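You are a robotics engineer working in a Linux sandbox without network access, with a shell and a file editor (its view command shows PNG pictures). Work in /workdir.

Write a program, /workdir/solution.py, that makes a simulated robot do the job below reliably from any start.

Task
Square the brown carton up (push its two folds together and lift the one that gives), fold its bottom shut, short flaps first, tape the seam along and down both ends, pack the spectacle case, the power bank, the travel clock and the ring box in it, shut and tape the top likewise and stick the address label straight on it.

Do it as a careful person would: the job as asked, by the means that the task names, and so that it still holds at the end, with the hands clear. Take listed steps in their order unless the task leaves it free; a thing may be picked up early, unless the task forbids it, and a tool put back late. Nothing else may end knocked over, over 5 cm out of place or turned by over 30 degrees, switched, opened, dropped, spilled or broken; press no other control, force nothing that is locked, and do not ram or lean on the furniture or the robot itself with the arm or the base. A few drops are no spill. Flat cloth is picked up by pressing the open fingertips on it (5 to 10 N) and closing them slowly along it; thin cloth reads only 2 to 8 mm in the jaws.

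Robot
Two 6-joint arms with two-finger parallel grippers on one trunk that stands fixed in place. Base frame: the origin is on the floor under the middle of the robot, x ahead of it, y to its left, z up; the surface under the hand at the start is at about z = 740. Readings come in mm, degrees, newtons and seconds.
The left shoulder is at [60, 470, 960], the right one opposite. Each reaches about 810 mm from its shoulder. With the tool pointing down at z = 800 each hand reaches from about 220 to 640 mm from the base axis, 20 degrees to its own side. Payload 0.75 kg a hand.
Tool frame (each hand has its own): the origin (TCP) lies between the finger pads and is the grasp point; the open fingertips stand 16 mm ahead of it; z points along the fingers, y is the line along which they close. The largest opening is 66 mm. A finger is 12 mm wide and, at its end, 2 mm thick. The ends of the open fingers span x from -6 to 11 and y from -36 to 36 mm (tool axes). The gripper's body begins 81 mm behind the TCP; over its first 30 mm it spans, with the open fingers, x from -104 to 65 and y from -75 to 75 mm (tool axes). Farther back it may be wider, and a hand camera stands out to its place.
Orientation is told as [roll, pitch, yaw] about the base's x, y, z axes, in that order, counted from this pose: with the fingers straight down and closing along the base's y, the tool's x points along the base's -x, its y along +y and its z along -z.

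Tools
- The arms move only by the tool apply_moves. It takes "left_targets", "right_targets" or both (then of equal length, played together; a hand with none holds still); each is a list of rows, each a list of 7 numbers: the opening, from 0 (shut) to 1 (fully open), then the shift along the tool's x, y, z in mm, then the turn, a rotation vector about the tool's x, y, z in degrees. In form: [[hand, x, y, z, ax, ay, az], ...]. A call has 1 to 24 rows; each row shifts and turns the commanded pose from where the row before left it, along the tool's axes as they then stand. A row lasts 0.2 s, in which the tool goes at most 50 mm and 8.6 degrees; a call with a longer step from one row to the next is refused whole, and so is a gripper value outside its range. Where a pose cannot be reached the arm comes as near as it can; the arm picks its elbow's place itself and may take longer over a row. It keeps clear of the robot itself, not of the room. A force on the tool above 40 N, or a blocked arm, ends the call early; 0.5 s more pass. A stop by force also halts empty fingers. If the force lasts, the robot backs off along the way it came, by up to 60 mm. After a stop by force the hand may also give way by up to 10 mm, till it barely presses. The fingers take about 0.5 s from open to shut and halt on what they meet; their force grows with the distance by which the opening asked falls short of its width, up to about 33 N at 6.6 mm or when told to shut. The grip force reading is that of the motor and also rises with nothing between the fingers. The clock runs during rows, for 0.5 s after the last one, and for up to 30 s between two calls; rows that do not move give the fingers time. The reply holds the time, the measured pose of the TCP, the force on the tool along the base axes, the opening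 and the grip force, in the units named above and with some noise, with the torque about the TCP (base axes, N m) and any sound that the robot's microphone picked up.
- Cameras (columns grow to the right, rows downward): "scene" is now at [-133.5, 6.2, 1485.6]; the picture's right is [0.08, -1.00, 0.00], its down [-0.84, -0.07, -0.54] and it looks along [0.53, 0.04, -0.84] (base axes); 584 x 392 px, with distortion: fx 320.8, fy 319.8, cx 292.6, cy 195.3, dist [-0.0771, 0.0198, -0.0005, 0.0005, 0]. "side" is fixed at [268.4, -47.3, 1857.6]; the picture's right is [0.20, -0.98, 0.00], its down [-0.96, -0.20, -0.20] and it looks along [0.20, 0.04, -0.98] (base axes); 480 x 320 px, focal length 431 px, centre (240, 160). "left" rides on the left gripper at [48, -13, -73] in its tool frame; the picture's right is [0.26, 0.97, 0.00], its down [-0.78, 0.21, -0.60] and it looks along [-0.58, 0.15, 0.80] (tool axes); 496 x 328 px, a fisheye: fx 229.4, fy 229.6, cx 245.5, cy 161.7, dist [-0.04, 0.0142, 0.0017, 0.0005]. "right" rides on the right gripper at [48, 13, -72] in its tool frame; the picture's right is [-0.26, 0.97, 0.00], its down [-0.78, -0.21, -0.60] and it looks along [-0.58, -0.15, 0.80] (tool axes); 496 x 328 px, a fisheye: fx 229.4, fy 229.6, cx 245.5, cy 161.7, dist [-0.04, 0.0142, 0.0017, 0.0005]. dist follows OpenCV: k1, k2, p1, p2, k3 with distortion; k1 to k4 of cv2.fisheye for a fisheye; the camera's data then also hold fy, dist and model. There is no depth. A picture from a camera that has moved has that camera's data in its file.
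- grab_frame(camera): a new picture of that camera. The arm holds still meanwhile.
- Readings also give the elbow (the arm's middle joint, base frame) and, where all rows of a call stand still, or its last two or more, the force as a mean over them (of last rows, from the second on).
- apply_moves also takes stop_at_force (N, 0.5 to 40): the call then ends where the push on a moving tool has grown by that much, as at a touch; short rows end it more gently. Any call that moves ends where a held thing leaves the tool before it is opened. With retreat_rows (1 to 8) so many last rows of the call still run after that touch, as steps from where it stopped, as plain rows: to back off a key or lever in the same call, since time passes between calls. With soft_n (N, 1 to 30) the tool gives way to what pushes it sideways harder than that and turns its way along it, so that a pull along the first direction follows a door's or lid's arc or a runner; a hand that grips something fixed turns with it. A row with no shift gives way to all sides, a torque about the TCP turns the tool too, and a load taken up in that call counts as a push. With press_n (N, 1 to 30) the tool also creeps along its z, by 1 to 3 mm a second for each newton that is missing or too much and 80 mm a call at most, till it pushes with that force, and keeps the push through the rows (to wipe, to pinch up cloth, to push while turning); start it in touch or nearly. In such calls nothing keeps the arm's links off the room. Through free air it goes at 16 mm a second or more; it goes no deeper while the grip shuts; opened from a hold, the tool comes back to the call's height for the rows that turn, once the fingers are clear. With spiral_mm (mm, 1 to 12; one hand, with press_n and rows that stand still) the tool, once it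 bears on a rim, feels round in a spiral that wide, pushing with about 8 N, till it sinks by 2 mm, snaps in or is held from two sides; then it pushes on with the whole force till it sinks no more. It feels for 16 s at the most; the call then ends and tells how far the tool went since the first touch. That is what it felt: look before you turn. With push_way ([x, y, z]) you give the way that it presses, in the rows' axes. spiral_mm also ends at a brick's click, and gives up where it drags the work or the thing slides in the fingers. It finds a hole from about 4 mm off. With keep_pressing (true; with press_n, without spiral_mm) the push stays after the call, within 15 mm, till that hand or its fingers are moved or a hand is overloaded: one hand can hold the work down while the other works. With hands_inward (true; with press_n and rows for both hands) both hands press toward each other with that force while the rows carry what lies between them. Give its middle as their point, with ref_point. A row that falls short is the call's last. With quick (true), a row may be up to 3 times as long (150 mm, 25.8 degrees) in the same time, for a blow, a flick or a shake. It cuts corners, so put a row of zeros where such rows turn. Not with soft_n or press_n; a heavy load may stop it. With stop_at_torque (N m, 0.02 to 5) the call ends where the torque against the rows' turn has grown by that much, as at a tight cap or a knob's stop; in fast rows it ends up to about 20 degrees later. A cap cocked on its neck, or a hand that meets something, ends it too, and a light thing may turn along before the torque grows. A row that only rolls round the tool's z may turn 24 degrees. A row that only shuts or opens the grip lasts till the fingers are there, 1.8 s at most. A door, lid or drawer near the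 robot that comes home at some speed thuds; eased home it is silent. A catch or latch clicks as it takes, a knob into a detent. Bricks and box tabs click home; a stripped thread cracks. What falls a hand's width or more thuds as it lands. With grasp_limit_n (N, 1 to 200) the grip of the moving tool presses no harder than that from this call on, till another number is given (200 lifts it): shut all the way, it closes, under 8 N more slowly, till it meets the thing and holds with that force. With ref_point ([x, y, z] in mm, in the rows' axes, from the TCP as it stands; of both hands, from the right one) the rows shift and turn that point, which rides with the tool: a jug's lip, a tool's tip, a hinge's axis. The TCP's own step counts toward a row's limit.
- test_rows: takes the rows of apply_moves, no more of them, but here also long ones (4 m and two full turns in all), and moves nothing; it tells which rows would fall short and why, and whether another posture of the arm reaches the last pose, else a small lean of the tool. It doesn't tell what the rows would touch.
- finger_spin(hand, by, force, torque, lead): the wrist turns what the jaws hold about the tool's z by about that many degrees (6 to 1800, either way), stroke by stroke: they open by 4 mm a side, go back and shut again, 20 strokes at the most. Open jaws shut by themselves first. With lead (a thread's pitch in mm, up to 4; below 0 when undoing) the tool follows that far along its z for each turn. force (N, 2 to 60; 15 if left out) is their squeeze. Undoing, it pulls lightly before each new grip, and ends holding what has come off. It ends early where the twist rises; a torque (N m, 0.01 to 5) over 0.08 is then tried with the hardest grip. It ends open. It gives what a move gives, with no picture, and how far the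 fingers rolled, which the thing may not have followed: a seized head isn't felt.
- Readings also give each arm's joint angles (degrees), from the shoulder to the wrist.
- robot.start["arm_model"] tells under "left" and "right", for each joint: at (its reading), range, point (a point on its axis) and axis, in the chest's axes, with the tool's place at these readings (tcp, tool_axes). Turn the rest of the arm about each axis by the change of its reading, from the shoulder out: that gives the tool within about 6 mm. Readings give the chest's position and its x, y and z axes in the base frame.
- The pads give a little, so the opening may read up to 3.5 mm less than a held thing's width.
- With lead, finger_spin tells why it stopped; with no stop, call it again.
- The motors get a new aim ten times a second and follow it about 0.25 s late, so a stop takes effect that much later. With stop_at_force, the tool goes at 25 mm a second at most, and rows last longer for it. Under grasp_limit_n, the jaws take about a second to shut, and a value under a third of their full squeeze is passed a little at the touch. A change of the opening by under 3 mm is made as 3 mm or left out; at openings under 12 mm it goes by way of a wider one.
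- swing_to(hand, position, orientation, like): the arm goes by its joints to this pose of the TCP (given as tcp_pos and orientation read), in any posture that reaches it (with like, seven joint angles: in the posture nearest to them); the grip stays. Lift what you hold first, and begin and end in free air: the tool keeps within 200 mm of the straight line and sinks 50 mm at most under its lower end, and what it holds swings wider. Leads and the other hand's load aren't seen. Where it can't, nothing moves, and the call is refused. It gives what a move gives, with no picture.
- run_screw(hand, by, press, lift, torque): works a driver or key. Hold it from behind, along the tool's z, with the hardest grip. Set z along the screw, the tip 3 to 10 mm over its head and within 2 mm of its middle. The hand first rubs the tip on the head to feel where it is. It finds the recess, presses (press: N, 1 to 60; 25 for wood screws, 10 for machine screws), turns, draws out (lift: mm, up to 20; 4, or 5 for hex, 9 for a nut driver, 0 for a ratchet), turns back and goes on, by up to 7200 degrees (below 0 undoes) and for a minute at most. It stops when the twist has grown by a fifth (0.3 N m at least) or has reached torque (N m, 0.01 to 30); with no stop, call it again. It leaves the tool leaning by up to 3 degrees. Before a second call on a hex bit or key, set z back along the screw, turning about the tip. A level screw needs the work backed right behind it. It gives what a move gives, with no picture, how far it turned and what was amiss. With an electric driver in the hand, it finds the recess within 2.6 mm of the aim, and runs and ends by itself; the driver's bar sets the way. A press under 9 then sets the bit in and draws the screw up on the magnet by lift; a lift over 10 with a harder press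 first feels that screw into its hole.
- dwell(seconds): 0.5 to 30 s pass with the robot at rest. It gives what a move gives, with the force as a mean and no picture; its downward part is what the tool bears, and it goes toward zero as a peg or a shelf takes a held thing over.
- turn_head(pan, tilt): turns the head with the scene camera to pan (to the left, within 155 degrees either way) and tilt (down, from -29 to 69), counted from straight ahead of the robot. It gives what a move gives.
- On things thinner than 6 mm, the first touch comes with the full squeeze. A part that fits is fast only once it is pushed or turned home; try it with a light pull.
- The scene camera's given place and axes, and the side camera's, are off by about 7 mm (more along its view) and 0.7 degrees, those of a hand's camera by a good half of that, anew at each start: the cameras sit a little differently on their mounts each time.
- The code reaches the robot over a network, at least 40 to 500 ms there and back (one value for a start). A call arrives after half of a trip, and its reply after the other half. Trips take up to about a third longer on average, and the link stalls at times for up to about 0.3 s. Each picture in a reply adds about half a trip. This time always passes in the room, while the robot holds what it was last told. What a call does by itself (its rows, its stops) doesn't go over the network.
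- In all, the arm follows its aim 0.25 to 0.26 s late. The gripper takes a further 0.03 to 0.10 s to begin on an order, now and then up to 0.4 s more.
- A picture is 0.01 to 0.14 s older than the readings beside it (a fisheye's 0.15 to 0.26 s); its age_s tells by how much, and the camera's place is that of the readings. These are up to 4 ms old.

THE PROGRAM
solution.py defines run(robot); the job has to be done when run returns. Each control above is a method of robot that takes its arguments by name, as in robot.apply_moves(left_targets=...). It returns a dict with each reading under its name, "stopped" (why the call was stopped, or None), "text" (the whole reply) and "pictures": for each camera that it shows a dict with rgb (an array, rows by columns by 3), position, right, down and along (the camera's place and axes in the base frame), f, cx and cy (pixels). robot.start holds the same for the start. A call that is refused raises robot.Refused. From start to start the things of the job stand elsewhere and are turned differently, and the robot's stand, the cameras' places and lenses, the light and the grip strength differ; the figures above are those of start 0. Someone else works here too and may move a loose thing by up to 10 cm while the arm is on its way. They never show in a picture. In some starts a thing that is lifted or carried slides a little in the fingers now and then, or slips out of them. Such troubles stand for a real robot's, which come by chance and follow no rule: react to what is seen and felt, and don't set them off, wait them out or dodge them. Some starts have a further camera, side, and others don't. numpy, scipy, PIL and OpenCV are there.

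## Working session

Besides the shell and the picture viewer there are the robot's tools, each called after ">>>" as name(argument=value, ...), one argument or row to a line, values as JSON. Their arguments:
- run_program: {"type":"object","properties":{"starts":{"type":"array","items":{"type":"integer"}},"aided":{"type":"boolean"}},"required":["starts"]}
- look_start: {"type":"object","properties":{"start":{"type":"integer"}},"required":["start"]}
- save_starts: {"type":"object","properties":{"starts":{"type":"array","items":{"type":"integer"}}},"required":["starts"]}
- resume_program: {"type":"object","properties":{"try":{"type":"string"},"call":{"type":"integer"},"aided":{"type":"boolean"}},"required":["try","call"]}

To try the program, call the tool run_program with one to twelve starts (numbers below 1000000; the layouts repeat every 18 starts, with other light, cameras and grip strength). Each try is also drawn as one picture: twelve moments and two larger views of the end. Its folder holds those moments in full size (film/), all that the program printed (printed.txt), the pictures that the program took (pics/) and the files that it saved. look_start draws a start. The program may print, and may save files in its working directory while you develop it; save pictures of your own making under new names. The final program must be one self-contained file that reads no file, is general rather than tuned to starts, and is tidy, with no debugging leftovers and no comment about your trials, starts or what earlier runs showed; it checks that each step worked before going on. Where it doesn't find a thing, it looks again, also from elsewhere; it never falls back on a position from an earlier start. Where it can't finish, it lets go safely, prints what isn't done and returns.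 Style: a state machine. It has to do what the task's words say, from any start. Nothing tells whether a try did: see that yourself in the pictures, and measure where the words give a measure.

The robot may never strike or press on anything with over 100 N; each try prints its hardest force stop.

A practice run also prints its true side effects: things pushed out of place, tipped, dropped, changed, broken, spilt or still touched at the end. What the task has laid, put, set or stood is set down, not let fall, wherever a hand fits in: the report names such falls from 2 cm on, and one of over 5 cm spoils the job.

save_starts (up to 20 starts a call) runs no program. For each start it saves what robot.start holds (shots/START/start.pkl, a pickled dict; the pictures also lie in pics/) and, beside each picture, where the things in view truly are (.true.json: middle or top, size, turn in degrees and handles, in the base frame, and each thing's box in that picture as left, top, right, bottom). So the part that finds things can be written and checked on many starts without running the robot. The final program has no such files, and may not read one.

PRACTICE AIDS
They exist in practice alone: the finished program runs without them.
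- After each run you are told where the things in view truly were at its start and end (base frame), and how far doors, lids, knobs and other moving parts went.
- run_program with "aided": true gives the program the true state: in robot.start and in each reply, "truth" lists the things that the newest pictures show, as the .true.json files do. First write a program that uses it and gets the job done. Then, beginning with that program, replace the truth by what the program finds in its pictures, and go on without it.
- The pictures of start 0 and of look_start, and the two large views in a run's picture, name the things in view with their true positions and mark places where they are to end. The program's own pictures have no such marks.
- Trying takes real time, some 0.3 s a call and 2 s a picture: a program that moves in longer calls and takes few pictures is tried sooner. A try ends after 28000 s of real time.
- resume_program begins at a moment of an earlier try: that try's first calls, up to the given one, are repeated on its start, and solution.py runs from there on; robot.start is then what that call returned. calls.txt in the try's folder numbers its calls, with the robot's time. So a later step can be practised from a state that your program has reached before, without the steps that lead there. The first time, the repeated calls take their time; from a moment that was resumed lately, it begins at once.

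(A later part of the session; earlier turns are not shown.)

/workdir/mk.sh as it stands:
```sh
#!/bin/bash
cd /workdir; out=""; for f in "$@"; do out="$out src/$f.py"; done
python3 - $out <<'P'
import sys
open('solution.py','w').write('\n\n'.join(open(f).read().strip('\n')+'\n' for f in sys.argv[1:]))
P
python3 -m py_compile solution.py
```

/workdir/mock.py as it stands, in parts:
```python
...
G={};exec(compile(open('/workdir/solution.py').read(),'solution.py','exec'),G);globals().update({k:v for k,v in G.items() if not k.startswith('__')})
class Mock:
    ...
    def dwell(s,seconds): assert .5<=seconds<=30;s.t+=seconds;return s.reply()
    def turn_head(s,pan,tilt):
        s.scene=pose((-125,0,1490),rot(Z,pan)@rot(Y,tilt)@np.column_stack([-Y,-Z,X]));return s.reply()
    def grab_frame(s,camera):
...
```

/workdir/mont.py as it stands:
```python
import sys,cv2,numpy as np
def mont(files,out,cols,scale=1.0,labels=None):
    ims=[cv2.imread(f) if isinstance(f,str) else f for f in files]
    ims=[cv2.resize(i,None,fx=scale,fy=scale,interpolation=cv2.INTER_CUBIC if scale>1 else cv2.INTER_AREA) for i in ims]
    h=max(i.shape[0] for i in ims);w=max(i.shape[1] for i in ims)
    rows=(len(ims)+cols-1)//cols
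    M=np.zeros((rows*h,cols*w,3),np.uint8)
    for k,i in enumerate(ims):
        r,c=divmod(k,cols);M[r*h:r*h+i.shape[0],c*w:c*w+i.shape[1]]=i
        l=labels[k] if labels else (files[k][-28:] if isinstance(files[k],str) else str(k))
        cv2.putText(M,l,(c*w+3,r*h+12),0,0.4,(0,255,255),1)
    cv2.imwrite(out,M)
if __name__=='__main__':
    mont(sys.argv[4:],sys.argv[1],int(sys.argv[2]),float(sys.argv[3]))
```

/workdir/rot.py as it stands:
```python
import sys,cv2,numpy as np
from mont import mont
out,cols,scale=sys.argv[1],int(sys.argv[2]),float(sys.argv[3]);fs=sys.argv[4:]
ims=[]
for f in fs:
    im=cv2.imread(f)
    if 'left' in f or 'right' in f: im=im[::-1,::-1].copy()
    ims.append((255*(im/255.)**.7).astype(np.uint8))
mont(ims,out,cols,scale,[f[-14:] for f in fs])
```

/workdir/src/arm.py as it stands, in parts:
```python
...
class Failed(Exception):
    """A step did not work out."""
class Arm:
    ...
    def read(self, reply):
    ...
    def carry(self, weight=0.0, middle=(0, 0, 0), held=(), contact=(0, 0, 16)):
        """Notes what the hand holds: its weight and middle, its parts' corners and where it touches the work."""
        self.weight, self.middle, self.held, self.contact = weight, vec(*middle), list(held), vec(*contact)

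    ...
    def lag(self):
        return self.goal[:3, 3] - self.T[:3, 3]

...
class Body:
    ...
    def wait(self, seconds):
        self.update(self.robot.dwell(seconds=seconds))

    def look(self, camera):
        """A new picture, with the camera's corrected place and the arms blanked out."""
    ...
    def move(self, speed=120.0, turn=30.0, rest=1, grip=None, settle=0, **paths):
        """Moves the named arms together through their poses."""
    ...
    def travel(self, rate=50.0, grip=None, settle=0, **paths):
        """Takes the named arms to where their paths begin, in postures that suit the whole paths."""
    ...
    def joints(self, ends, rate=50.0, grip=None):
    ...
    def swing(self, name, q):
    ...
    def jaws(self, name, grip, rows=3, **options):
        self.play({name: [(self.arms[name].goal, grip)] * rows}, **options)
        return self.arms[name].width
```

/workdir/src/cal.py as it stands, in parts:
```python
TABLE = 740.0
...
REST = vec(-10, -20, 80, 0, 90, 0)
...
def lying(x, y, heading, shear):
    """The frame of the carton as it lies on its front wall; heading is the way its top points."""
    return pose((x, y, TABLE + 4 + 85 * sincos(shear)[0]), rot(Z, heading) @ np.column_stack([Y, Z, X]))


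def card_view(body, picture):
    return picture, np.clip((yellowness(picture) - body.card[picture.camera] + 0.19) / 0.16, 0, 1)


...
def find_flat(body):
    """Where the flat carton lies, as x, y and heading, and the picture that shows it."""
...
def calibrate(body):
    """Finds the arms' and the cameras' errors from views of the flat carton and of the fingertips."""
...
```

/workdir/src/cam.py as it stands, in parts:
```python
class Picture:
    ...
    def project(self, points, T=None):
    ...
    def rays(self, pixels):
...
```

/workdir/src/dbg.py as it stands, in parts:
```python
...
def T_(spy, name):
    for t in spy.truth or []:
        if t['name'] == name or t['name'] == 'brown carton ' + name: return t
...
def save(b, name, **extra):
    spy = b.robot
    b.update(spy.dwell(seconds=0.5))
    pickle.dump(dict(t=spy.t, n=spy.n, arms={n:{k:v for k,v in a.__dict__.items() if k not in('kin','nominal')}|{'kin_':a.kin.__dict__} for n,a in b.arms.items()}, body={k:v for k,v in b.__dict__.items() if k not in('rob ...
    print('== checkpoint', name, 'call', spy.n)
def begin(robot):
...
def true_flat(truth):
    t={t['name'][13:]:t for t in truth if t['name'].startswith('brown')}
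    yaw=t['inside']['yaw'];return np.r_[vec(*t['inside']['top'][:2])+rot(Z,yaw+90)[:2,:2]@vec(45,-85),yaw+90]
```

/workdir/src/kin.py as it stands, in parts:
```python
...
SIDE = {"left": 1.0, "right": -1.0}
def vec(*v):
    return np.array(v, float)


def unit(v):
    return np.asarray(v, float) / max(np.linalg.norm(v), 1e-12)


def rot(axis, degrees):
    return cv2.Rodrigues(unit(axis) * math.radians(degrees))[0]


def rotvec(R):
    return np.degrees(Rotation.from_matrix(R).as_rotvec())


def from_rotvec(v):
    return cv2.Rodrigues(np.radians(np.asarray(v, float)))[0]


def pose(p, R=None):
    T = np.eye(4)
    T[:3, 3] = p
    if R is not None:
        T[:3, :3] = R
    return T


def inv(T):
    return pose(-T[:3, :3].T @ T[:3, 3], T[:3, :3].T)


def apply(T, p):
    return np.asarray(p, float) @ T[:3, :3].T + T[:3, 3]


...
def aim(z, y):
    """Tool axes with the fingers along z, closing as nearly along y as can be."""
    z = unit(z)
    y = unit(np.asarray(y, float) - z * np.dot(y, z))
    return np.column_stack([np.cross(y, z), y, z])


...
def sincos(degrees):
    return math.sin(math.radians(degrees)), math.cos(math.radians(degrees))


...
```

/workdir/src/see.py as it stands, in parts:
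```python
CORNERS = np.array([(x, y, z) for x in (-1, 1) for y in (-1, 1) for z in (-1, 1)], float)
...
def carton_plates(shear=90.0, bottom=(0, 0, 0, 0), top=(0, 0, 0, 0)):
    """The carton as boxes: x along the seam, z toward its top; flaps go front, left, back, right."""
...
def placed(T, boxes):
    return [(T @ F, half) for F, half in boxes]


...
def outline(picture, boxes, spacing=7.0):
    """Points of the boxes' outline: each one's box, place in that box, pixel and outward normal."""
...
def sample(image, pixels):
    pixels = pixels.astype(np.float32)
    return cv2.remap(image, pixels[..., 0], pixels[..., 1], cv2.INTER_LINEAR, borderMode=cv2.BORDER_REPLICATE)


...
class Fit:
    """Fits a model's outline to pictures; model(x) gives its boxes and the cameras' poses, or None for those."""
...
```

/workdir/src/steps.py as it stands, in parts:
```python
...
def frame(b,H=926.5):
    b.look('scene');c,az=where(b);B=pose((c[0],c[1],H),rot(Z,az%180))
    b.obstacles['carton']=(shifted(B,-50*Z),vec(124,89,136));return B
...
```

```bash
cd /workdir; for f in e7 e10 e13 e21 e23; do echo "## $f"; cat src/$f.py; done; cat last.sh; cat chk.py layouts.py
```

```text
## e7
def run(robot):
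    b,ck,ex=begin(robot);L,R=b.left,b.right
    RT=(0,-33,16);LT=(-6,0,16)
    def lp(y,z,el=67): return at((440,y,z),dirn(-90,el),X,LT)
    def rp(y,z,el=78): return at((440,y,z),dirn(90,el),Y,RT)
    def tips(): return apply(L.T,LT),apply(R.T,RT)
    if not ck:
        y0=45;h=10
        b.jaws('left',0)
        b.move(left=lp(y0+135,800),right=rp(y0-315,800),turn=40);b.look('scene')
        b.move(left=lp(y0+135,755),right=rp(y0-315,755),speed=80)
        b.move(left=lp(y0+135,737),right=rp(y0-315,735),speed=30)
        zl,zr=[t[2] for t in tips()];yl=tips()[0][1]
        b.move(right=rp(y0-315,zr+h),speed=30)
        b.move(right=rp(y0-300,zr+h),speed=30)
        hh=tips()[1][2]-zr;h2=h+(h-hh)*.7
        y=y0-300
        while y-tips()[1][1]<6:
            y+=6;b.move(right=rp(y,zr+h2),speed=30)
        yr=tips()[1][1]
    else: yl,yr,zl,zr,h2=180.4,-220.5,743.1,739.8,10
    def arc(a,r=0):
        el=78-max(0,a-60)*.4;s,c=math.sin(math.radians(a)),math.cos(math.radians(a))
        return rp(yr+170*(1-c)-r*s,zr+h2-3+170*s-r*c,el=el)
    def go(a,f,pr=True):
        d=unit(vec(0,240+170*math.cos(math.radians(a)),-170*math.sin(math.radians(a))))
        L.push=vec(0,-f*d[1]*.6,-10);R.push=f*d
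        b.move(left=lp(yl,zl+min(3,a/20),el=max(42,67-max(0,a-20)*.6)),right=arc(a),speed=40,rest=3)
        if pr: print(a,f,tips()[1],R.force,end='');walls(b)
    b.look('scene')
    a0=50
    for A,hold in ((50,1),(70,1),(86,1),(86,15),(98,1)):
        for a in list(range(a0,A,10))+[A]: go(a,6,a==A)
        b.robot.dwell(seconds=hold)
        L.push=vec(0,0,-8);R.push=np.zeros(3)
        T=R.goal;P=[pose(T[:3,3]+vec(0,-15,20),T[:3,:3]),pose(T[:3,3]+vec(0,-130,40),T[:3,:3])]
        b.move(right=P,speed=40,rest=2);print('   free',end='');walls(b)
        b.robot.dwell(seconds=5);print('   5s',end='');walls(b);b.look('scene')
        a0=int(T_(b.robot,'left wall')['now'])-3
        T=arc(a0);b.move(right=[pose(T[:3,3]+vec(0,-30,60),T[:3,:3]),pose(T[:3,3]+vec(0,-30,0),T[:3,:3]),T],speed=60,rest=2)
## e10
def sc(a): return math.sin(math.radians(a)),math.cos(math.radians(a))
def run(robot):
    b,ck,ex=begin(robot);L,R=b.left,b.right
    RT=(0,-33,16);RI=(0,33,16);LT=(-6,0,16)
    def lp(y,z,el=67): return at((440,y,z),dirn(-90,el),X,LT)
    def rp(y,z,el=78,loc=RT): return at((440,y,z),dirn(90,el),Y,loc)
    def tips(): return apply(L.T,LT),apply(R.T,RT),apply(R.T,RI)
    def rep(s): print(s,*[t.round() for t in tips()],L.force.round(),R.force.round(),end='');walls(b)
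    yl,yr,zl,zr,h2=180.4,-220.5,743.1,739.8,10
    b.look('scene');rep('begin')
    for a in (50,55,60,65,70,75,80,85,90,92):
        s,c=sc(a);k=(a-50)/42;shift=140*k
        d=unit(vec(0,240+170*c,-170*s))
        L.push=vec(0,-4,0);R.push=6*d
        b.move(left=lp(yl-shift,zl+10+8*k,el=55-12*min(1,2*k)),right=rp(yr+170*(1-c)-shift,zr+7+170*s-25*k,el=78-8*k),speed=40,rest=1)
        rep(a)
    b.look('scene')
    R.push=vec(0,3,-14);b.move(right=R.goal,rest=4);rep('press')
    p=apply(R.T,RI)
    L.push=np.zeros(3);b.move(left=lp(yl+60,900,el=55),speed=100);rep('left off');b.look('scene')
    save(b,'held',p=p)
    a0=92
    def top(a,up=0):
        s,c=sc(a);s0,c0=sc(a0)
        return rp(p[1]-170*(c-c0),p[2]+170*(s-s0)+up,el=np.interp(a,(92,120),(70,86)),loc=RI)
    for a in (100,110,120,130,140):
        R.push=vec(0,2,-np.interp(a,(100,130),(14,6)));b.move(right=top(a),speed=40,rest=1);rep(a)
    b.look('scene')
    b.robot.dwell(seconds=2)
    R.push=np.zeros(3)
    for a in (130,120,110,100,90):
        b.move(right=top(a,(140-a)*.3),speed=40,rest=1);rep(a)
    b.move(right=top(90,60),speed=40);rep('free');b.robot.dwell(seconds=10);rep('10s');b.look('scene')
    save(b,'square')
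## e13
def pinch(K,s,z,w=0,back=0,end=-1,f=1):
    R=aim(z,f*Y);return K@pose(vec(end*95,s*118,w)-(16+back)*R[:,2],R)
def carry(b,frames,zs,w=0,end=-1,f=1):
    L,R=b.left,b.right;arms=((L,1,zs[0]),(R,-1,zs[1]))
    P={a.name:[pinch(frames[0],s,z,w,75,end,f)]+[pinch(K,s,z,w,0,end,f) for K in frames]+[pinch(frames[-1],s,dirn(0,min(0,-math.degrees(math.asin(z[2])))) if end<0 else z,0,55,end,f)] for a,s,z in arms}
    b.obstacles['carton']=(frames[0],vec(136,120,85));b.travel(grip=1,settle=2,**P)
    b.look('left');b.look('right')
    b.move(**{n:p[1] for n,p in P.items()},speed=60,settle=2)
    b.move(**{n:p[1] for n,p in P.items()},grip=0,rest=5);parts(b,'pinched %s %s'%(L.width,R.width));b.look('scene')
    assert min(L.width,R.width)>.5
    b.move(**{n:p[2:-1] for n,p in P.items()},speed=60,turn=20,rest=2);b.look('scene');parts(b,'there')
    b.move(**{n:p[-2] for n,p in P.items()},grip=.6,rest=4);parts(b,'open')
    b.move(**{n:p[-1] for n,p in P.items()},speed=60);b.look('scene');parts(b,'off')
def where(b):
    l,r=T_(b.robot,'left wall'),T_(b.robot,'right wall');v=np.subtract(l['centre'],r['centre'])
    return np.add(l['centre'],r['centre'])/2,math.degrees(math.atan2(-v[0],v[1]))
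def run(robot):
    b,ck,ex=begin(robot);L,R=b.left,b.right
    b.look('scene')
    K=lambda c,yaw,a:pose(c,rot(Z,yaw)@rot(Y,a))
    z=dirn(0,20)
    carry(b,[K((446,-62,828),-2,0),K((446,-62,870),0,0),K((425,-45,905),0,22),K((400,-25,912),0,45),K((375,-10,905),0,68),K((355,0,888),0,90),K((355,0,874),0,90)],(z,z),35)
    save(b,'stood')
    c,yaw=where(b);c[2]=876
    carry(b,[K(c,yaw,90),K(c+15*Z,yaw,90),K((380,-50,891),25,90),K((400,-100,891),50,90),K((400,-100,874),50,90)],(dirn(0,15),dirn(0,-15)))
    save(b,'yawed')
## e21
def run(robot):
    b,ck,ex=begin(robot);L,R=b.left,b.right;assert ck
    K=lambda c,yaw,a:pose(c,rot(Z,yaw)@rot(Y,a))
    b.look('scene');c,az=where(b);c[2]=876;yaw=az-90
    carry(b,[K(c,yaw,90),K(c+15*Z,yaw,90),K((375,-30,891),30,90),K((395,-60,891),60,90),K((395,-60,874),60,90)],(unit(vec(1,-.3,-.27)),dirn(0,-15)))
    fold_short(b,frame(b),152)
    save(b,'short')
    fold_long(b,frame(b));assert T_(b.robot,'front bottom flap')['now']>45
    B=frame(b);b.obstacles['carton']=(shifted(B,-65*Z),vec(124,89,120))
    hold_and_gun(b,B,gunpose((357,-474,769),(1,1,0),Z))
    B=frame(b);b.obstacles['carton']=(shifted(B,-93*Z),vec(124,89,95));R.cargo=CARGO
    P=lambda x,z,lean=0:B@gun_at(vec(x,0,z),X,lean)@GRIP
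    b.travel(right=[P(-170,-55),P(-112,-55),P(-112,14),P(112,0,12),P(112,14,65),P(120,-60,65)],rate=30,settle=2);fl(b,'ready')
    save(b,'start',B=B)
    for x,z,l in((-140,-55,0),(-112,-55,0),(-112,-10,0),(-112,8,2),(-108,14,4),(-100,6,6),(-90,-1,8),(-30,-1,8)):
        b.move(right=P(x,z,l),speed=30,rest=2);fl(b,'%d %d w%.1f'%(x,z,R.width))
    b.look('left')
    b.move(left=hold(B,75,20),speed=30);fl(b,'left up');b.look('left')
    b.move(left=hold(B,75,70),speed=60);fl(b,'left up');b.look('left')
    save(b,'mid',B=B)
## e23
def run(robot):
    b,ck,ex=begin(robot);L,R=b.left,b.right;assert ck
    B=ex['B'];B=pose((396.5,-53,926.5),rot(Z,144))
    P=lambda x,z,lean=0:B@gun_at(vec(x,11,z),X,lean)@GRIP
    def go(*steps):
        for x,z,l in steps:
            b.move(right=P(x,z,l),speed=30,turn=15,rest=2);b.look('scene');g=T_(b.robot,'red tape gun');c,az=where(b)
            print('#%d'%b.robot.n,(x,z,l),'w%.1f'%R.width,'lag',(B[:3,:3].T@R.lag()).round(),g and (apply(inv(B),g['centre']).round(),g['tilt']),c[:2],round(az))
    go((-140,-55,0),(-112,-55,0),(-112,-10,0),(-112,8,2),(-108,12,4),(-90,-1,8),(-30,-1,8));b.look('left')
    z=unit(vec(-.3,.2,-1));side=B@pose(vec(10,-48,-14)-16*z,aim(z,-X if 0 else X))
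    away=B@pose(vec(40,-150,70)-16*z,aim(z,-Y))
    b.move(left=[hold(B,85,50),away]);b.look('left')
    go((30,-1,8),(105,-1,10),(108,14,10),(108,14,65));b.look('left')
    print([(T_(b.robot,n+' bottom flap') or {}).get('now') for n in('left','right','front','back')])
    b.travel(left=[shifted(side,60*Z),side]);b.look('left')
    b.move(left=side,speed=40,rest=2);b.look('left');fl(b,'rehold')
    save(b,'edge',B=B)
    go((108,4,65),(124,4,65),(136,0,65),(136,-12,65),(122,-20,65),(120,-40,65),(120,-65,65));b.look('left')
    save(b,'down',B=B)
    go((120,-65,50),(120,-65,40),(120,-65,30),(120,-65,20),(150,-65,20),(180,-40,20))
#!/bin/bash
# crop latest film to the 12 moments
d=$(ls -d runs/* | tail -1); python3 -c "
import cv2
im=cv2.imread('$d/film.png')[:600];cv2.imwrite('v/m.png',(255*(im/255.)**.75).astype('uint8'))"
import dev;from dev import *
dev.load('see','arm','cal','dbg','steps');globals().update({k:v for k,v in vars(dev).items() if not k.startswith('_')})
KL,KR=Kinematics('left'),Kinematics('right')
from chk import *
def truth(i):
    t={}
    for f in glob.glob(f'/workdir/shots/{i}/pics/*.true.json'):
        d=json.load(open(f));d=d if isinstance(d,list) else [v for v in d.values() if isinstance(v,list)][0]
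        t.update({x['name']:x for x in d})
    return t
if __name__=='__main__':
  ims=[];s=.42
  px=lambda p:np.round(np.c_[(620-p[:,1])*s,(860-p[:,0])*s]).astype(np.int32)
  for i in(0,1,2,3,4,5,9,11,12,13,15,16):
    t=truth(i);im=np.full((int(680*s),int(1280*s),3),60,np.uint8)
    for x in range(200,900,100):
        for y in range(-600,700,100): cv2.circle(im,tuple(px(vec(x,y)[None])[0]),1+(y==0),(160,160,160),-1)
    def rect(c,yaw,a,b,col): cv2.polylines(im,[px(vec(*c[:2])+(vec((1,1),(1,-1),(-1,-1),(-1,1))*(a/2,b/2))@rot(Z,yaw)[:2,:2].T)],True,col,1,cv2.LINE_AA)
    f=true_flat(list(t.values()));rect(f,f[2],272,410,(80,170,230));line='%d flat %s'%(i,f.round())
    for n,col in(('spectacle case',(255,120,0)),('power bank',(0,0,0)),('travel clock',(0,0,255)),('ring box',(255,0,200)),('address label',(255,255,255))):
        if n in t: rect(t[n]['centre'],t[n]['yaw'],*t[n]['size'][:2],col)
    g=t.get('red tape gun')
    if g:
        G=pose(g['handles'][0],rot(Z,g['yaw']));rect(g['handles'][0],g['yaw'],127,22,(0,0,255));cv2.circle(im,tuple(px(apply(G,[(127,27,0)]))[0]),int(55*s),(0,140,255));rect(apply(G,(215,-20,0)),g['yaw'],80,50,(0,140,255))
        line+=' gun %s %s'%(g['handles'][0][:2],g['yaw'])
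    l=t.get('address label');print(line,l and (l['centre'][:2],l['yaw']));ims.append(im)
  mont(ims,'v/m.png',3,1,[str(i) for i in(0,1,2,3,4,5,9,11,12,13,15,16)])
```

```bash
cd /workdir; cat >> src/see.py <<'E'


def search(view, boxes, centre, reach, turn, step=8.0):
    """The shift in x and y and the turn about centre that lay the boxes' outline best on a picture."""
    picture, likeness = view
    owner, local, pixel, normal = outline(picture, boxes, 6.0)
    if not len(owner):
        return np.zeros(3)
    eye, frames = picture.T[:3, 3], np.array([F for F, _ in boxes])
    world = np.einsum("nij,nj->ni", frames[owner, :3, :3], local) + frames[owner, :3, 3]
    far = np.linalg.norm(world - eye, axis=1)[:, None]
    margin = step * picture.focal[0] / far
    sides = np.array([eye + far * picture.rays(pixel + s * margin * normal) for s in (-1, 1)]) - centre
    line = np.arange(-(reach // step), reach // step + 1) * step
    shifts = np.array([(x, y, 0) for x in line for y in line if math.hypot(x, y) <= reach])
    best = []
    for angle in np.linspace(-turn, turn, 1 + 2 * int(turn / 5)):
        pixels = picture.project(centre + (sides @ rot(Z, angle).T)[:, None] + shifts[:, None])
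        step_up = sample(likeness, pixels[0]) - sample(likeness, pixels[1])
        shown = sample(picture.clear, pixels[0]) * sample(picture.clear, pixels[1])
        score = (step_up * shown).mean(1) - np.linalg.norm(shifts, axis=1) / 2000 - abs(angle) / 1000
        best.append((score.max(), *shifts[score.argmax(), :2], angle))
    return vec(*max(best)[1:])
E
cat > src/carton.py <<'E'
LYING, INVERTED, UPRIGHT = "lying", "inverted", "upright"


class Carton:
    """The carton as last seen: place, yaw, the angle of its folds and those of the four upper flaps."""

    def __init__(self, stance, x, y, yaw, shear=90.0, *flaps):
        self.stance, self.x = stance, vec(x, y, yaw, shear, *(flaps or (0, 0, 0, 0)))
        self.yaw, self.shear, self.flaps = yaw, shear, self.x[4:]
        if stance == LYING:
            self.frame = lying(x, y, yaw, shear)
        else:
            self.frame = pose((x, y, TABLE + (136.0 if stance == INVERTED else 52.5)), rot(Z, yaw))
        self.middle = self.frame[:3, 3]
        self.rim = self.frame @ pose(50.5 * Z)

    def boxes(self):
        return placed(self.frame, carton_plates(self.shear, [90 * (self.stance == UPRIGHT)] * 4, self.flaps))

    def with_flaps(self, long, short):
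        return Carton(self.stance, *self.x[:4], long, short, long, short)

    def bounds(self):
        """One box round all of it."""
        points = apply(inv(self.frame), np.vstack([apply(F, half * CORNERS) for F, half in self.boxes()]))
        low, high = points.min(0), points.max(0)
        return self.frame @ pose((low + high) / 2), (high - low) / 2


def see_carton(body, guess, shear=3.0, flaps=1.0, cameras=("scene",), reach=110):
    """The carton as the cameras show it near a guess; shear and flaps say how unsure those angles are."""
    views = [card_view(body, body.look(camera)) for camera in cameras]
    fits = []
    for change in (0,) if shear < 10 else (0, -0.8 * shear, 0.8 * shear):
        start = guess.x + np.r_[0, 0, 0, change, np.zeros(4)]
        start[3] = max(start[3], 2.0)
        start[:3] += search(views[0], Carton(guess.stance, *start).boxes(), guess.middle, reach, reach / 4)
        fits.append(Fit(lambda x: (Carton(guess.stance, *x).boxes(), None), views, start,
                        [15, 15, 5, shear] + [flaps] * 4, (8, 5, 3, 3)))
    fit = max(fits, key=lambda f: f.share)
    print('   see', guess.stance, fit.x.round(1), 'share %.2f n%d' % (fit.share, fit.agreed), fit.doubt[:4].round(1))
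    if fit.share < 0.5:
        raise Failed("the carton is not where it should be")
    carton = Carton(guess.stance, *fit.x)
    body.obstacles["carton"] = carton.bounds()
    return carton


def hand(place, z, y, point=(0, 0, 16)):
    """The tool pose that has this point of the hand at a place."""
    R = aim(z, y)
    return pose(np.asarray(place, float) - R @ vec(*point), R)


def slope(azimuth, dip):
    return rot(Z, azimuth) @ rot(Y, dip) @ X
E
cat > src/square.py <<'E'
class Squaring:
    """The hands' poses for opening the lying carton, in a frame at the foot of its left fold."""

    STOP, PAD, PRESS = (-6, 0, 16), (0, -33, 16), (0, 33, 16)

    def __init__(self, carton):
        fold = apply(carton.frame, (120 + 85 * sincos(carton.shear)[1], 0, 0))
        self.frame = pose((*fold[:2], TABLE), rot(Z, carton.yaw))

    @staticmethod
    def slide(angle):
        return float(np.interp(angle, (45, 92), (0, 130)))

    def left(self, angle, out=0.0, up=0.0):
        up += np.interp(angle, (40, 50, 92), (0, 8, 18))
        dip = np.interp(angle, (55, 92), (67, 42))
        return self.frame @ hand((0, 3 + out - self.slide(angle), up), slope(-90, dip), X, self.STOP)

    def right(self, angle, out=0.0, up=0.0):
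        sn, cs = sincos(angle)
        up += 2 + 170 * sn - np.interp(angle, (50, 92), (0, 12))
        dip = np.interp(angle, (50, 92), (78, 70))
        return self.frame @ hand((0, -241 - 170 * cs - 4 * sn - out - self.slide(angle), up), slope(90, dip), Y, self.PAD)

    def top(self, angle, up=0.0):
        sn, cs = sincos(angle)
        place = (0, -182 - 170 * cs - self.slide(angle), 8 + 170 * sn + up)
        return self.frame @ hand(place, slope(90, np.interp(angle, (92, 120), (70, 86))), Y, self.PRESS)

    def diagonal(self, angle):
        sn, cs = sincos(angle)
        return self.frame[:3, :3] @ unit(vec(0, 240 + 170 * cs, -170 * sn))

    def carton(self, angle, slide):
        middle = apply(self.frame, (0, -120 - 85 * sincos(angle)[1] - slide, 0))
        return Carton(LYING, *middle[:2], rotvec(self.frame[:3, :3])[2], angle)


def square(body, carton, rep=lambda *a: 0):
    left, right, way = body.left, body.right, Squaring(carton)
    across = way.frame[:3, 1]
    first = carton.shear
    left.carry(contact=way.STOP)
    right.carry(contact=way.PAD)
    body.jaws("left", 0, 1)
    body.travel(left=[way.left(first, 5, 70), way.left(first, 5), way.left(92)],
                right=[way.right(first, 10, 70), way.right(first, 10), way.right(92), way.top(148)])
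    body.move(left=way.left(first, 5, 15), right=way.right(first, 10, 15), speed=60, settle=1.5)
    body.move(left=way.left(first, 1), right=way.right(first, 10), speed=25)
    left.push = -9 * Z
    body.move(left=left.goal, right=way.right(first), speed=25, rest=2); rep('at')
    for angle, force in ((first, 8), (first + 1, 18), (10, 18), (20, 16), (30, 13), (40, 11)):
        if angle >= first:
            right.push = force * way.diagonal(angle)
            left.push = -0.7 * (right.push @ across) * across - 9 * Z
            body.move(left=way.left(angle), right=way.right(angle), speed=35, rest=2); rep(angle)
    for angle in (50, 60, 70, 80, 92):
        right.push = np.interp(angle, (50, 70), (9, 6)) * way.diagonal(angle)
        left.push = -(right.push @ across + 1) * across
        body.move(left=way.left(angle), right=way.right(angle), speed=50, rest=0 + 2 * (angle == 92)); rep(angle)
    right.carry(contact=way.PRESS)
    right.push, left.push = 3 * across - 12 * Z, -2 * across
    body.move(left=left.goal, right=way.top(92), speed=30, rest=3); rep('press')
    left.push = np.zeros(3)
    body.move(left=[way.left(92, 25, 25), way.left(92, 190, 190)], speed=120); rep('off')
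    for angle in (100, 110, 120, 130, 140, 147):
        right.push = np.interp(angle, (100, 130), (3, 2)) * across - np.interp(angle, (100, 130), (12, 6)) * Z
        body.move(right=way.top(angle), speed=40, rest=0 + 2 * (angle > 145)); rep(angle)
    body.wait(12); rep('held')
    right.push = -2 * Z
    body.move(right=[way.top(a) for a in (135, 120, 105)], speed=50, rest=0)
    right.push = np.zeros(3)
    body.move(right=[way.top(90, 5), way.top(90, 60)], speed=50)
    body.travel(left=REST, right=REST)
    return way.carton(90, 130)
E
cat >> src/dbg.py <<'E'
def tr(b):
    d={t['name'][13:]:t for t in b.robot.truth or [] if t['name'].startswith('brown')};c=T_(b.robot,'brown carton')
    return ' '.join('%g'%d[k]['now'] for k in ('left wall','right wall') if k in d)[:5],c and (np.round(c['centre']).astype(int).tolist(),round(c['yaw']),round(c['tilt']))
def reporter(b,look=(),show=True):
    def rep(s):
        if s in look: b.look('scene')
        if show or s in look: print('#%d'%b.robot.n,s if isinstance(s,str) else round(s),*['%s F%s'%(a.lag().round().astype(int),a.force.round().astype(int)) for a in b.arms.values()],*(tr(b) if s in look else()))
    return rep
def world(b,c):
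    if getattr(b.robot.r,'mock',0): b.robot.r.world=c.boxes()
E
cat > src/e27.py <<'E'
def run(robot):
    b,ck,ex=begin(robot);L,R=b.left,b.right
    if not ck:
        b.obstacles['table']=(pose((500,0,770)),vec(500,700,60))
        b.robot.turn_head(pan=0,tilt=50)
        b.joints({n:REST for n in SIDE})
        for n in SIDE: b.swing(n,REST)
        ex['flat']=calibrate(b) if not hasattr(robot,'mock') else true_flat(robot.start['truth'])
        if hasattr(robot,'mock'): find_flat(b)
    b.obstacles.pop('table')
    c=see_carton(b,Carton(LYING,*ex['flat'],2))
    c=square(b,c,reporter(b,(20,40,92,'off','held'),not hasattr(robot,'mock')));world(b,c)
    c=see_carton(b,c,12);print(tr(b))
    save(b,'square',c=c.x)
E
./mk.sh kin cam see arm cal carton square dbg e27; for s in 0 1 2 3 4 5 9 11 12 13 15 16; do echo "s$s"; python3 mock.py $s | grep -v '^#\|==\|see\|^ *[0-9]' ; done 2>&1 | tail -50
```

```text
s0
('2', ([476, 19, 742], -95, 0))
mock done t=75 calls=43
s1
('2', ([445, 45, 742], -90, 0))
mock done t=75 calls=43
s2
ROOM left 1.6941784064788123 [ 27.7  56.5  46.9  23.5  78.2 -96.5]
LIMIT left [ 15.1  60.9  22.6  48.2 104.6 -94.6] 3
('2', None)
mock done t=77 calls=43
s3
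('2', None)
mock done t=74 calls=43
s4
('2', ([387, 34, 742], -78, 0))
mock done t=76 calls=43
s5
('2', ([464, 10, 742], -99, 0))
mock done t=75 calls=43
s9
('2', None)
mock done t=75 calls=43
s11
('2', None)
mock done t=74 calls=43
s12
('2', ([353, 62, 742], -79, 0))
mock done t=76 calls=43
s13
('2', ([422, 46, 742], -94, 0))
mock done t=76 calls=43
s15
('2', ([475, 44, 742], -93, 0))
mock done t=74 calls=43
s16
('2', ([358, 44, 742], -73, 0))
mock done t=77 calls=43
```

```bash
cd /workdir; python3 - <<'E'
s=open('src/square.py').read()
s=s.replace("""        self.frame = pose((*fold[:2], TABLE), rot(Z, carton.yaw))
""","""        self.frame, self.yaw = pose((*fold[:2], TABLE), rot(Z, carton.yaw)), carton.yaw
""")
s=s.replace("""        return self.frame @ hand((0, 3 + out - self.slide(angle), up), slope(-90, dip), X, self.STOP)
""","""        way = -90 - 0.7 * min(self.yaw, 0)
        return self.frame @ hand((0, 3 + out - self.slide(angle), up), slope(way, dip), slope(way + 90, 0), self.STOP)
""")
s=s.replace("rotvec(self.frame[:3, :3])[2]","self.yaw")
s=s.replace("""    body.move(left=[way.left(92, 25, 25), way.left(92, 190, 190)], speed=120); rep('off')
""","""    body.move(left=[way.left(92, 20, 30), way.left(92, 50, 200)], speed=120)
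    body.obstacles["carton"] = way.carton(92, 130).bounds()
    body.travel(left=REST); rep('off')
""")
open('src/square.py','w').write(s)
E
./mk.sh kin cam see arm cal carton square dbg e27; for s in 0 2 5 12 16; do echo "s$s"; python3 mock.py $s | grep -v '^#\|==\|see\|^ *[0-9]\|^(' ; done 2>&1 | tail -50
```

```text
s0
mock done t=78 calls=44
s2
mock done t=80 calls=44
s5
mock done t=78 calls=44
s12
mock done t=80 calls=44
s16
mock done t=80 calls=44
```

>>> resume_program(
  try="057_start10",
  call=51,
  aided=true,
)

```text
start 10: the program crashed; ended at 191 s after 39 calls; force stops 0; side effects: none; picture: runs/058_start10/film.png
truly, at the start (base frame, mm): brown carton middle [445.0, 45.0, 742.0], turned -90.0 degrees; spectacle case middle [487.0, 369.0, 757.0], turned -67.0 degrees; brown carton inside top [400.0, 45.0, 828.0], turned -90.0 degrees; power bank middle [599.0, 281.0, 751.0], turned -61.0 degrees; travel clock middle [296.0, 381.0, 753.0], turned -83.0 degrees; ring box middle [384.0, 406.0, 757.0], turned -53.0 degrees; address label middle [605.0, -410.0, 815.0], turned -90.0 degrees; brown carton front bottom flap middle [351.0, 45.0, 742.0], turned to 0.0 degrees (shut 90.0, open 0.0); brown carton back bottom flap middle [351.0, -125.0, 752.0], turned to 0.0 degrees (shut 90.0, open 0.0); brown carton left bottom flap middle [355.0, 80.0, 749.0], turned to 0.0 degrees (shut 90.0, open 0.0); brown carton left wall middle [445.0, 80.0, 749.0], turned to 2.0 degrees (shut 90.0, open 0.0); brown carton back wall middle [445.0, -125.0, 752.0], turned to 178.0 degrees (shut 90.0, open 0.0); brown carton front top flap middle [539.0, 45.0, 742.0], turned to 0.0 degrees (shut 90.0, open 0.0); brown carton left top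 flap middle [535.0, 80.0, 749.0], turned to 0.0 degrees (shut 90.0, open 0.0); brown carton back top flap middle [539.0, -125.0, 752.0], turned to 0.0 degrees (shut 90.0, open 0.0); red tape gun middle [411.0, -396.0, 769.0], turned 45.0 degrees
truly, at the end (base frame, mm): brown carton middle [505.0, -595.0, 874.0], turned -123.0 degrees; spectacle case middle [487.0, 369.0, 757.0], turned -67.0 degrees; brown carton inside top [464.0, -510.0, 897.0], turned -123.0 degrees; power bank middle [599.0, 281.0, 751.0], turned -61.0 degrees; travel clock middle [296.0, 381.0, 753.0], turned -83.0 degrees; ring box middle [384.0, 406.0, 757.0], turned -53.0 degrees; address label middle [605.0, -410.0, 815.0], turned -90.0 degrees; brown carton right bottom flap middle [390.0, -551.0, 1004.0], turned to 1.0 degrees (shut 90.0, open 0.0); brown carton right wall middle [477.0, -560.0, 1023.0], turned to 84.7 degrees (shut 90.0, open 0.0); brown carton right top flap middle [565.0, -570.0, 1042.0], turned to 0.1 degrees (shut 90.0, open 0.0); brown carton back bottom flap middle [414.0, -430.0, 932.0], turned to 0.2 degrees (shut 90.0, open 0.0); brown carton back wall middle [505.0, -440.0, 951.0], turned to 95.3 degrees (shut 90.0, open 0.0); brown carton back top flap middle [597.0, -450.0, 971.0], turned to 0.2 degrees (shut 90.0, open 0.0); brown carton front bottom flap middle [414.0, -584.0, 855.0], turned to 1.5 degrees (shut 90.0, open 0.0); brown carton front top flap middle [597.0, -604.0, 894.0], turned to 1.5 degrees (shut 90.0, open 0.0)
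truly, parts that move: brown carton front bottom flap turns from 90 (shut) to 0 (open) degrees: 0 at the start, 0 to 1.5 on the way, 1.5 at the end; brown carton back bottom flap turns from 90 (shut) to 0 (open) degrees: 0 at the start, 0 to 0.2 on the way, 0.2 at the end; brown carton left bottom flap turns from 90 (shut) to 0 (open) degrees: 0 at the start, 0 to 0 on the way, -0 at the end; brown carton left wall turns from 90 (shut) to 0 (open) degrees: 2 at the start, 2 to 135 on the way, 107.3 at the end; brown carton back wall turns from 90 (shut) to 0 (open) degrees: 178 at the start, 45 to 178 on the way, 95.3 at the end; brown carton front top flap turns from 90 (shut) to 0 (open) degrees: 0 at the start, 0 to 1.5 on the way, 1.5 at the end; brown carton left top flap turns from 90 (shut) to 0 (open) degrees: 0 at the start, 0 to 0 on the way, 0 at the end; brown carton back top flap turns from 90 (shut) to 0 (open) degrees: 0 at the start, 0 to 0.2 on the way, 0.2 at the end
resumed /workdir/runs/057_start10/ck_cal_51.pkl 0.1
   see lying [444.5 -37.6   0.4   1.4  -0.2   0.6  -0.5   0. ] share 0.99 n102 [0.6 0.5 0.2 0.5]
#64 20 [-1  1 -5] F[-7 12 10] [ 6 -8  3] F[ -2 -14  -6] 19.7 ([446, 51, 742], -91, 0)
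#67 40 [-1  1 -5] F[-6  8 10] [ 4 -7  3] F[-2 -8 -4] 38.9 ([446, 50, 742], -91, 0)
#73 92 [3 1 4] F[-7 11  4] [  0  -7 -13] F[11  6 12] 94.1  ([445, -81, 747], -89, 3)
#78 off [-2  0  0] F[ 1 -1 -6] [ -1  -7 -17] F[-2 -1 24] 91.9  ([445, -81, 742], -89, 0)
#86 held [ 0 -1 -4] F[3 0 0] [ -6  -2 -28] F[-12 -18  22] 135 1 ([453, -69, 742], -89, 0)
   !! 89 heard: thud
   see lying [489.7 -16.3   0.5  80.1   0.   -0.1  -0.   -0.1] share 0.18 n17 [ 3.3 10.2  1.1  7.4]
Traceback (most recent call last):
  File "solution.py", line 1049, in run
    c=see_carton(b,c,12);print(tr(b))
  File "solution.py", line 842, in see_carton
    raise Failed("the carton is not where it should be")
<run_path>.Failed: the carton is not where it should be
```

```bash
cd /workdir; ls runs/058_start10/ runs/058_start10/film runs/058_start10/pics | head -60; tail -32 runs/058_start10/calls.txt | cut -c1-150; ./last.sh
```

```text
runs/058_start10/:
calls.txt
film
film.png
pics
printed.txt
solution.py

runs/058_start10/film:
00_0s.png
01_19s.png
02_39s.png
03_54s.png
04_71s.png
05_90s.png
06_111s.png
07_128s.png
08_147s.png
09_158s.png
10_180s.png
11_191s.png

runs/058_start10/pics:
070_scene.json
070_scene.png
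084_scene.json
084_scene.png
087_scene.json
087_scene.png
093_scene.json
093_scene.png
099_scene.json
099_scene.png
109_scene.json
109_scene.png
114_scene.json
114_scene.png
59 128.4 s apply_moves
60 129.7 s apply_moves
61 130.9 s apply_moves
62 132.8 s apply_moves
63 134.9 s apply_moves
64 135.0 s grab_frame
65 137.2 s apply_moves
66 139.2 s apply_moves
67 139.4 s grab_frame
68 140.7 s apply_moves
69 142.1 s apply_moves
70 143.3 s apply_moves
71 144.6 s apply_moves
72 146.5 s apply_moves
73 146.6 s grab_frame
74 148.2 s apply_moves
75 150.9 s apply_moves
76 156.5 s apply_moves
77 157.9 s apply_moves
78 158.1 s grab_frame
79 159.6 s apply_moves
80 161.1 s apply_moves
81 162.7 s apply_moves
82 164.2 s apply_moves
83 165.8 s apply_moves
84 167.4 s apply_moves
85 180.1 s dwell
86 180.2 s grab_frame
87 183.6 s apply_moves
88 186.4 s apply_moves
89 190.6 s apply_moves
90 190.7 s grab_frame
```

View /workdir/v/m.png

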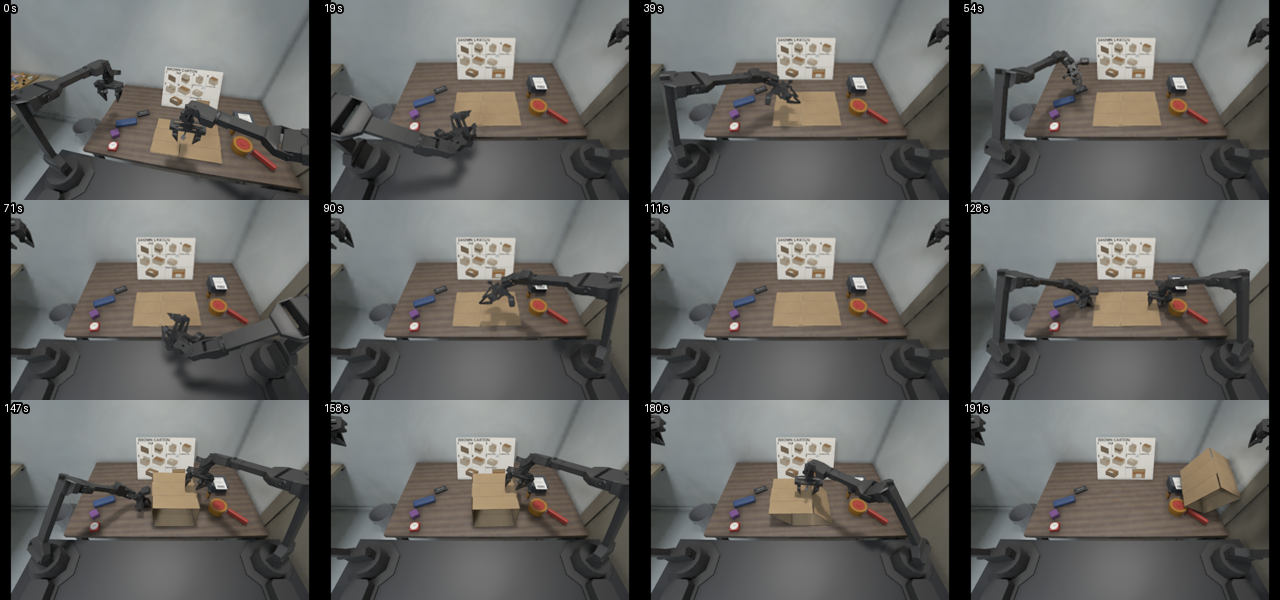

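```bash
cd /workdir; cat > /tmp/t.py <<'E'
import sys;sys.path.insert(0,'/workdir');sys.argv=['x','10']
import mock;from mock import *
m=Mock(10);o=m.apply_moves
def f(**a):
    if m.calls>=37:
        T=m.cmd['right'].copy();s=[]
        for r in a.get('right_targets',[]):
            T=T@pose(r[1:4],from_rotvec(r[4:]));s.append(T[:3,3].round().astype(int).tolist())
        print(m.calls,s[::3],m.qc['right'].round())
    return o(**a)
m.apply_moves=f
import os;os.chdir('/tmp/mk');G['run'](m)
E
python3 /tmp/t.py | tail -8; python3 rot.py v/m.png 2 1 runs/058_start10/pics/099_scene.png runs/058_start10/pics/109_scene.png
```

```text
#31 off [0 0 0] F[0 0 0] [3 0 6] F[0 0 0] 2 ([445, 45, 742], -90, 0)
#39 held [0 0 0] F[0 0 0] [ 4 -1  4] F[0 0 0] 2 ([445, 45, 742], -90, 0)
39 [[449, -43, 887], [447, -62, 908], [448, -85, 924], [447, -111, 934], [447, -138, 940]] [48. 51. 47.  3. 78. 47.]
40 [[447, -147, 944], [447, -176, 946], [448, -177, 977], [447, -178, 1005]] [37. 26. 78. 11. 67. 33.]
41 [[456, -202, 1025], [471, -278, 1082], [466, -355, 1135], [441, -427, 1183], [399, -490, 1225], [363, -525, 1250]] [30. 16. 82. 18. 70. 25.]
   see lying [444.7 -85.2   0.   90.1   0.   -0.1  -0.9   0.1] share 0.99 n113 [0.5 0.5 0.2 0.3]
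('2', ([445, 45, 742], -90, 0))
== checkpoint square call 44
```

View /workdir/v/m.png

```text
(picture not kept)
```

```bash
cd /workdir; cat > solution.py <<'E'
def run(robot):
    for c in ('scene','right','left'):
        r=robot.grab_frame(camera=c)
    r=robot.dwell(seconds=.5)
    print(r['right_tcp_pos'],r['right_orientation'],r['right_width'],r['right_contact_force'])
E
cat rot.py
```

```text
import sys,cv2,numpy as np
from mont import mont
out,cols,scale=sys.argv[1],int(sys.argv[2]),float(sys.argv[3]);fs=sys.argv[4:]
ims=[]
for f in fs:
    im=cv2.imread(f)
    if 'left' in f or 'right' in f: im=im[::-1,::-1].copy()
    ims.append((255*(im/255.)**.7).astype(np.uint8))
mont(ims,out,cols,scale,[f[-14:] for f in fs])
```

>>> resume_program(
  try="058_start10",
  call=88,
)

```text
start 10: the program ran to its end; ended at 188 s after 4 calls; force stops 0; side effects: parcel right is still touched; picture: runs/059_start10/film.png
truly, at the start (base frame, mm): brown carton middle [445.0, 45.0, 742.0], turned -90.0 degrees; spectacle case middle [487.0, 369.0, 757.0], turned -67.0 degrees; brown carton inside top [400.0, 45.0, 828.0], turned -90.0 degrees; power bank middle [599.0, 281.0, 751.0], turned -61.0 degrees; travel clock middle [296.0, 381.0, 753.0], turned -83.0 degrees; ring box middle [384.0, 406.0, 757.0], turned -53.0 degrees; address label middle [605.0, -410.0, 815.0], turned -90.0 degrees; brown carton front bottom flap middle [351.0, 45.0, 742.0], turned to 0.0 degrees (shut 90.0, open 0.0); brown carton back bottom flap middle [351.0, -125.0, 752.0], turned to 0.0 degrees (shut 90.0, open 0.0); brown carton left bottom flap middle [355.0, 80.0, 749.0], turned to 0.0 degrees (shut 90.0, open 0.0); brown carton left wall middle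 [445.0, 80.0, 749.0], turned to 2.0 degrees (shut 90.0, open 0.0); brown carton back wall middle [445.0, -125.0, 752.0], turned to 178.0 degrees (shut 90.0, open 0.0); brown carton front top flap middle [539.0, 45.0, 742.0], turned to 0.0 degrees (shut 90.0, open 0.0); brown carton left top flap middle [535.0, 80.0, 749.0], turned to 0.0 degrees (shut 90.0, open 0.0); brown carton back top flap middle [539.0, -125.0, 752.0], turned to 0.0 degrees (shut 90.0, open 0.0); red tape gun middle [411.0, -396.0, 769.0], turned 45.0 degrees
truly, at the end (base frame, mm): brown carton middle [443.0, -185.0, 777.0], turned -88.0 degrees; spectacle case middle [487.0, 369.0, 757.0], turned -67.0 degrees; brown carton inside top [399.0, -161.0, 861.0], turned -88.0 degrees; power bank middle [599.0, 281.0, 751.0], turned -61.0 degrees; travel clock middle [296.0, 381.0, 753.0], turned -83.0 degrees; ring box middle [384.0, 406.0, 757.0], turned -53.0 degrees; address label middle [605.0, -410.0, 815.0], turned -90.0 degrees; brown carton back wall middle [443.0, -87.0, 920.0], turned to 71.9 degrees (shut 90.0, open 0.0); brown carton right wall middle [447.0, -252.0, 885.0], turned to 108.1 degrees (shut 90.0, open 0.0); brown carton back top flap middle [537.0, -84.0, 918.0], turned to 0.0 degrees (shut 90.0, open 0.0); brown carton back bottom flap middle [349.0, -90.0, 922.0], turned to 0.0 degrees (shut 90.0, open 0.0); brown carton right top flap middle [537.0, -250.0, 882.0], turned to 0.0 degrees (shut 90.0, open 0.0); brown carton right bottom flap middle [357.0, -255.0, 886.0], turned to 0.0 degrees (shut 90.0, open 0.0); brown carton front top flap middle [536.0, -182.0, 776.0], turned to 1.1 degrees (shut 90.0, open 0.0); brown carton front bottom flap middle [349.0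, -188.0, 779.0], turned to 0.1 degrees (shut 90.0, open 0.0); brown carton left wall middle [439.0, -20.0, 813.0], turned to 108.1 degrees (shut 90.0, open 0.0)
truly, parts that move: brown carton front bottom flap turns from 90 (shut) to 0 (open) degrees: 0 at the start, 0 to 0.1 on the way, 0.1 at the end; brown carton back bottom flap turns from 90 (shut) to 0 (open) degrees: 0 at the start, 0 to 0 on the way, 0 at the end; brown carton left bottom flap turns from 90 (shut) to 0 (open) degrees: 0 at the start, 0 to 0 on the way, -0 at the end; brown carton left wall turns from 90 (shut) to 0 (open) degrees: 2 at the start, 2 to 135 on the way, 108.1 at the end; brown carton back wall turns from 90 (shut) to 0 (open) degrees: 178 at the start, 45 to 178 on the way, 71.9 at the end; brown carton front top flap turns from 90 (shut) to 0 (open) degrees: 0 at the start, 0 to 1.4 on the way, 1.1 at the end; brown carton left top flap turns from 90 (shut) to 0 (open) degrees: 0 at the start, 0 to 0 on the way, -0 at the end; brown carton back top flap turns from 90 (shut) to 0 (open) degrees: 0 at the start, 0 to 0 on the way, 0 at the end
[446.6, -177.3, 978.8] [18.9, -0.2, 1.5] 66.0 [-0.4, 0.8, -6.1]
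```

```bash
cd /workdir; ls runs/059_start10/pics | tail -6; python3 - <<'E'
import cv2,glob,numpy as np
fs=sorted(glob.glob('runs/059_start10/pics/*.png'))[-3:]
a=[cv2.imread(f) for f in fs]
s=[x for x,f in zip(a,fs) if 'scene' in f][0][90:270,240:440]
r=[x for x,f in zip(a,fs) if 'right' in f][0][::-1,::-1]
s=cv2.resize(s,None,fx=2.8,fy=2.8,interpolation=cv2.INTER_CUBIC);r=cv2.resize(r,(756,504))
cv2.imwrite('v/m.png',(255*(np.hstack([s,r])/255.)**.7).astype('uint8'))
E
```

```text
116_scene.json
116_scene.png
117_right.json
117_right.png
118_left.json
118_left.png
```

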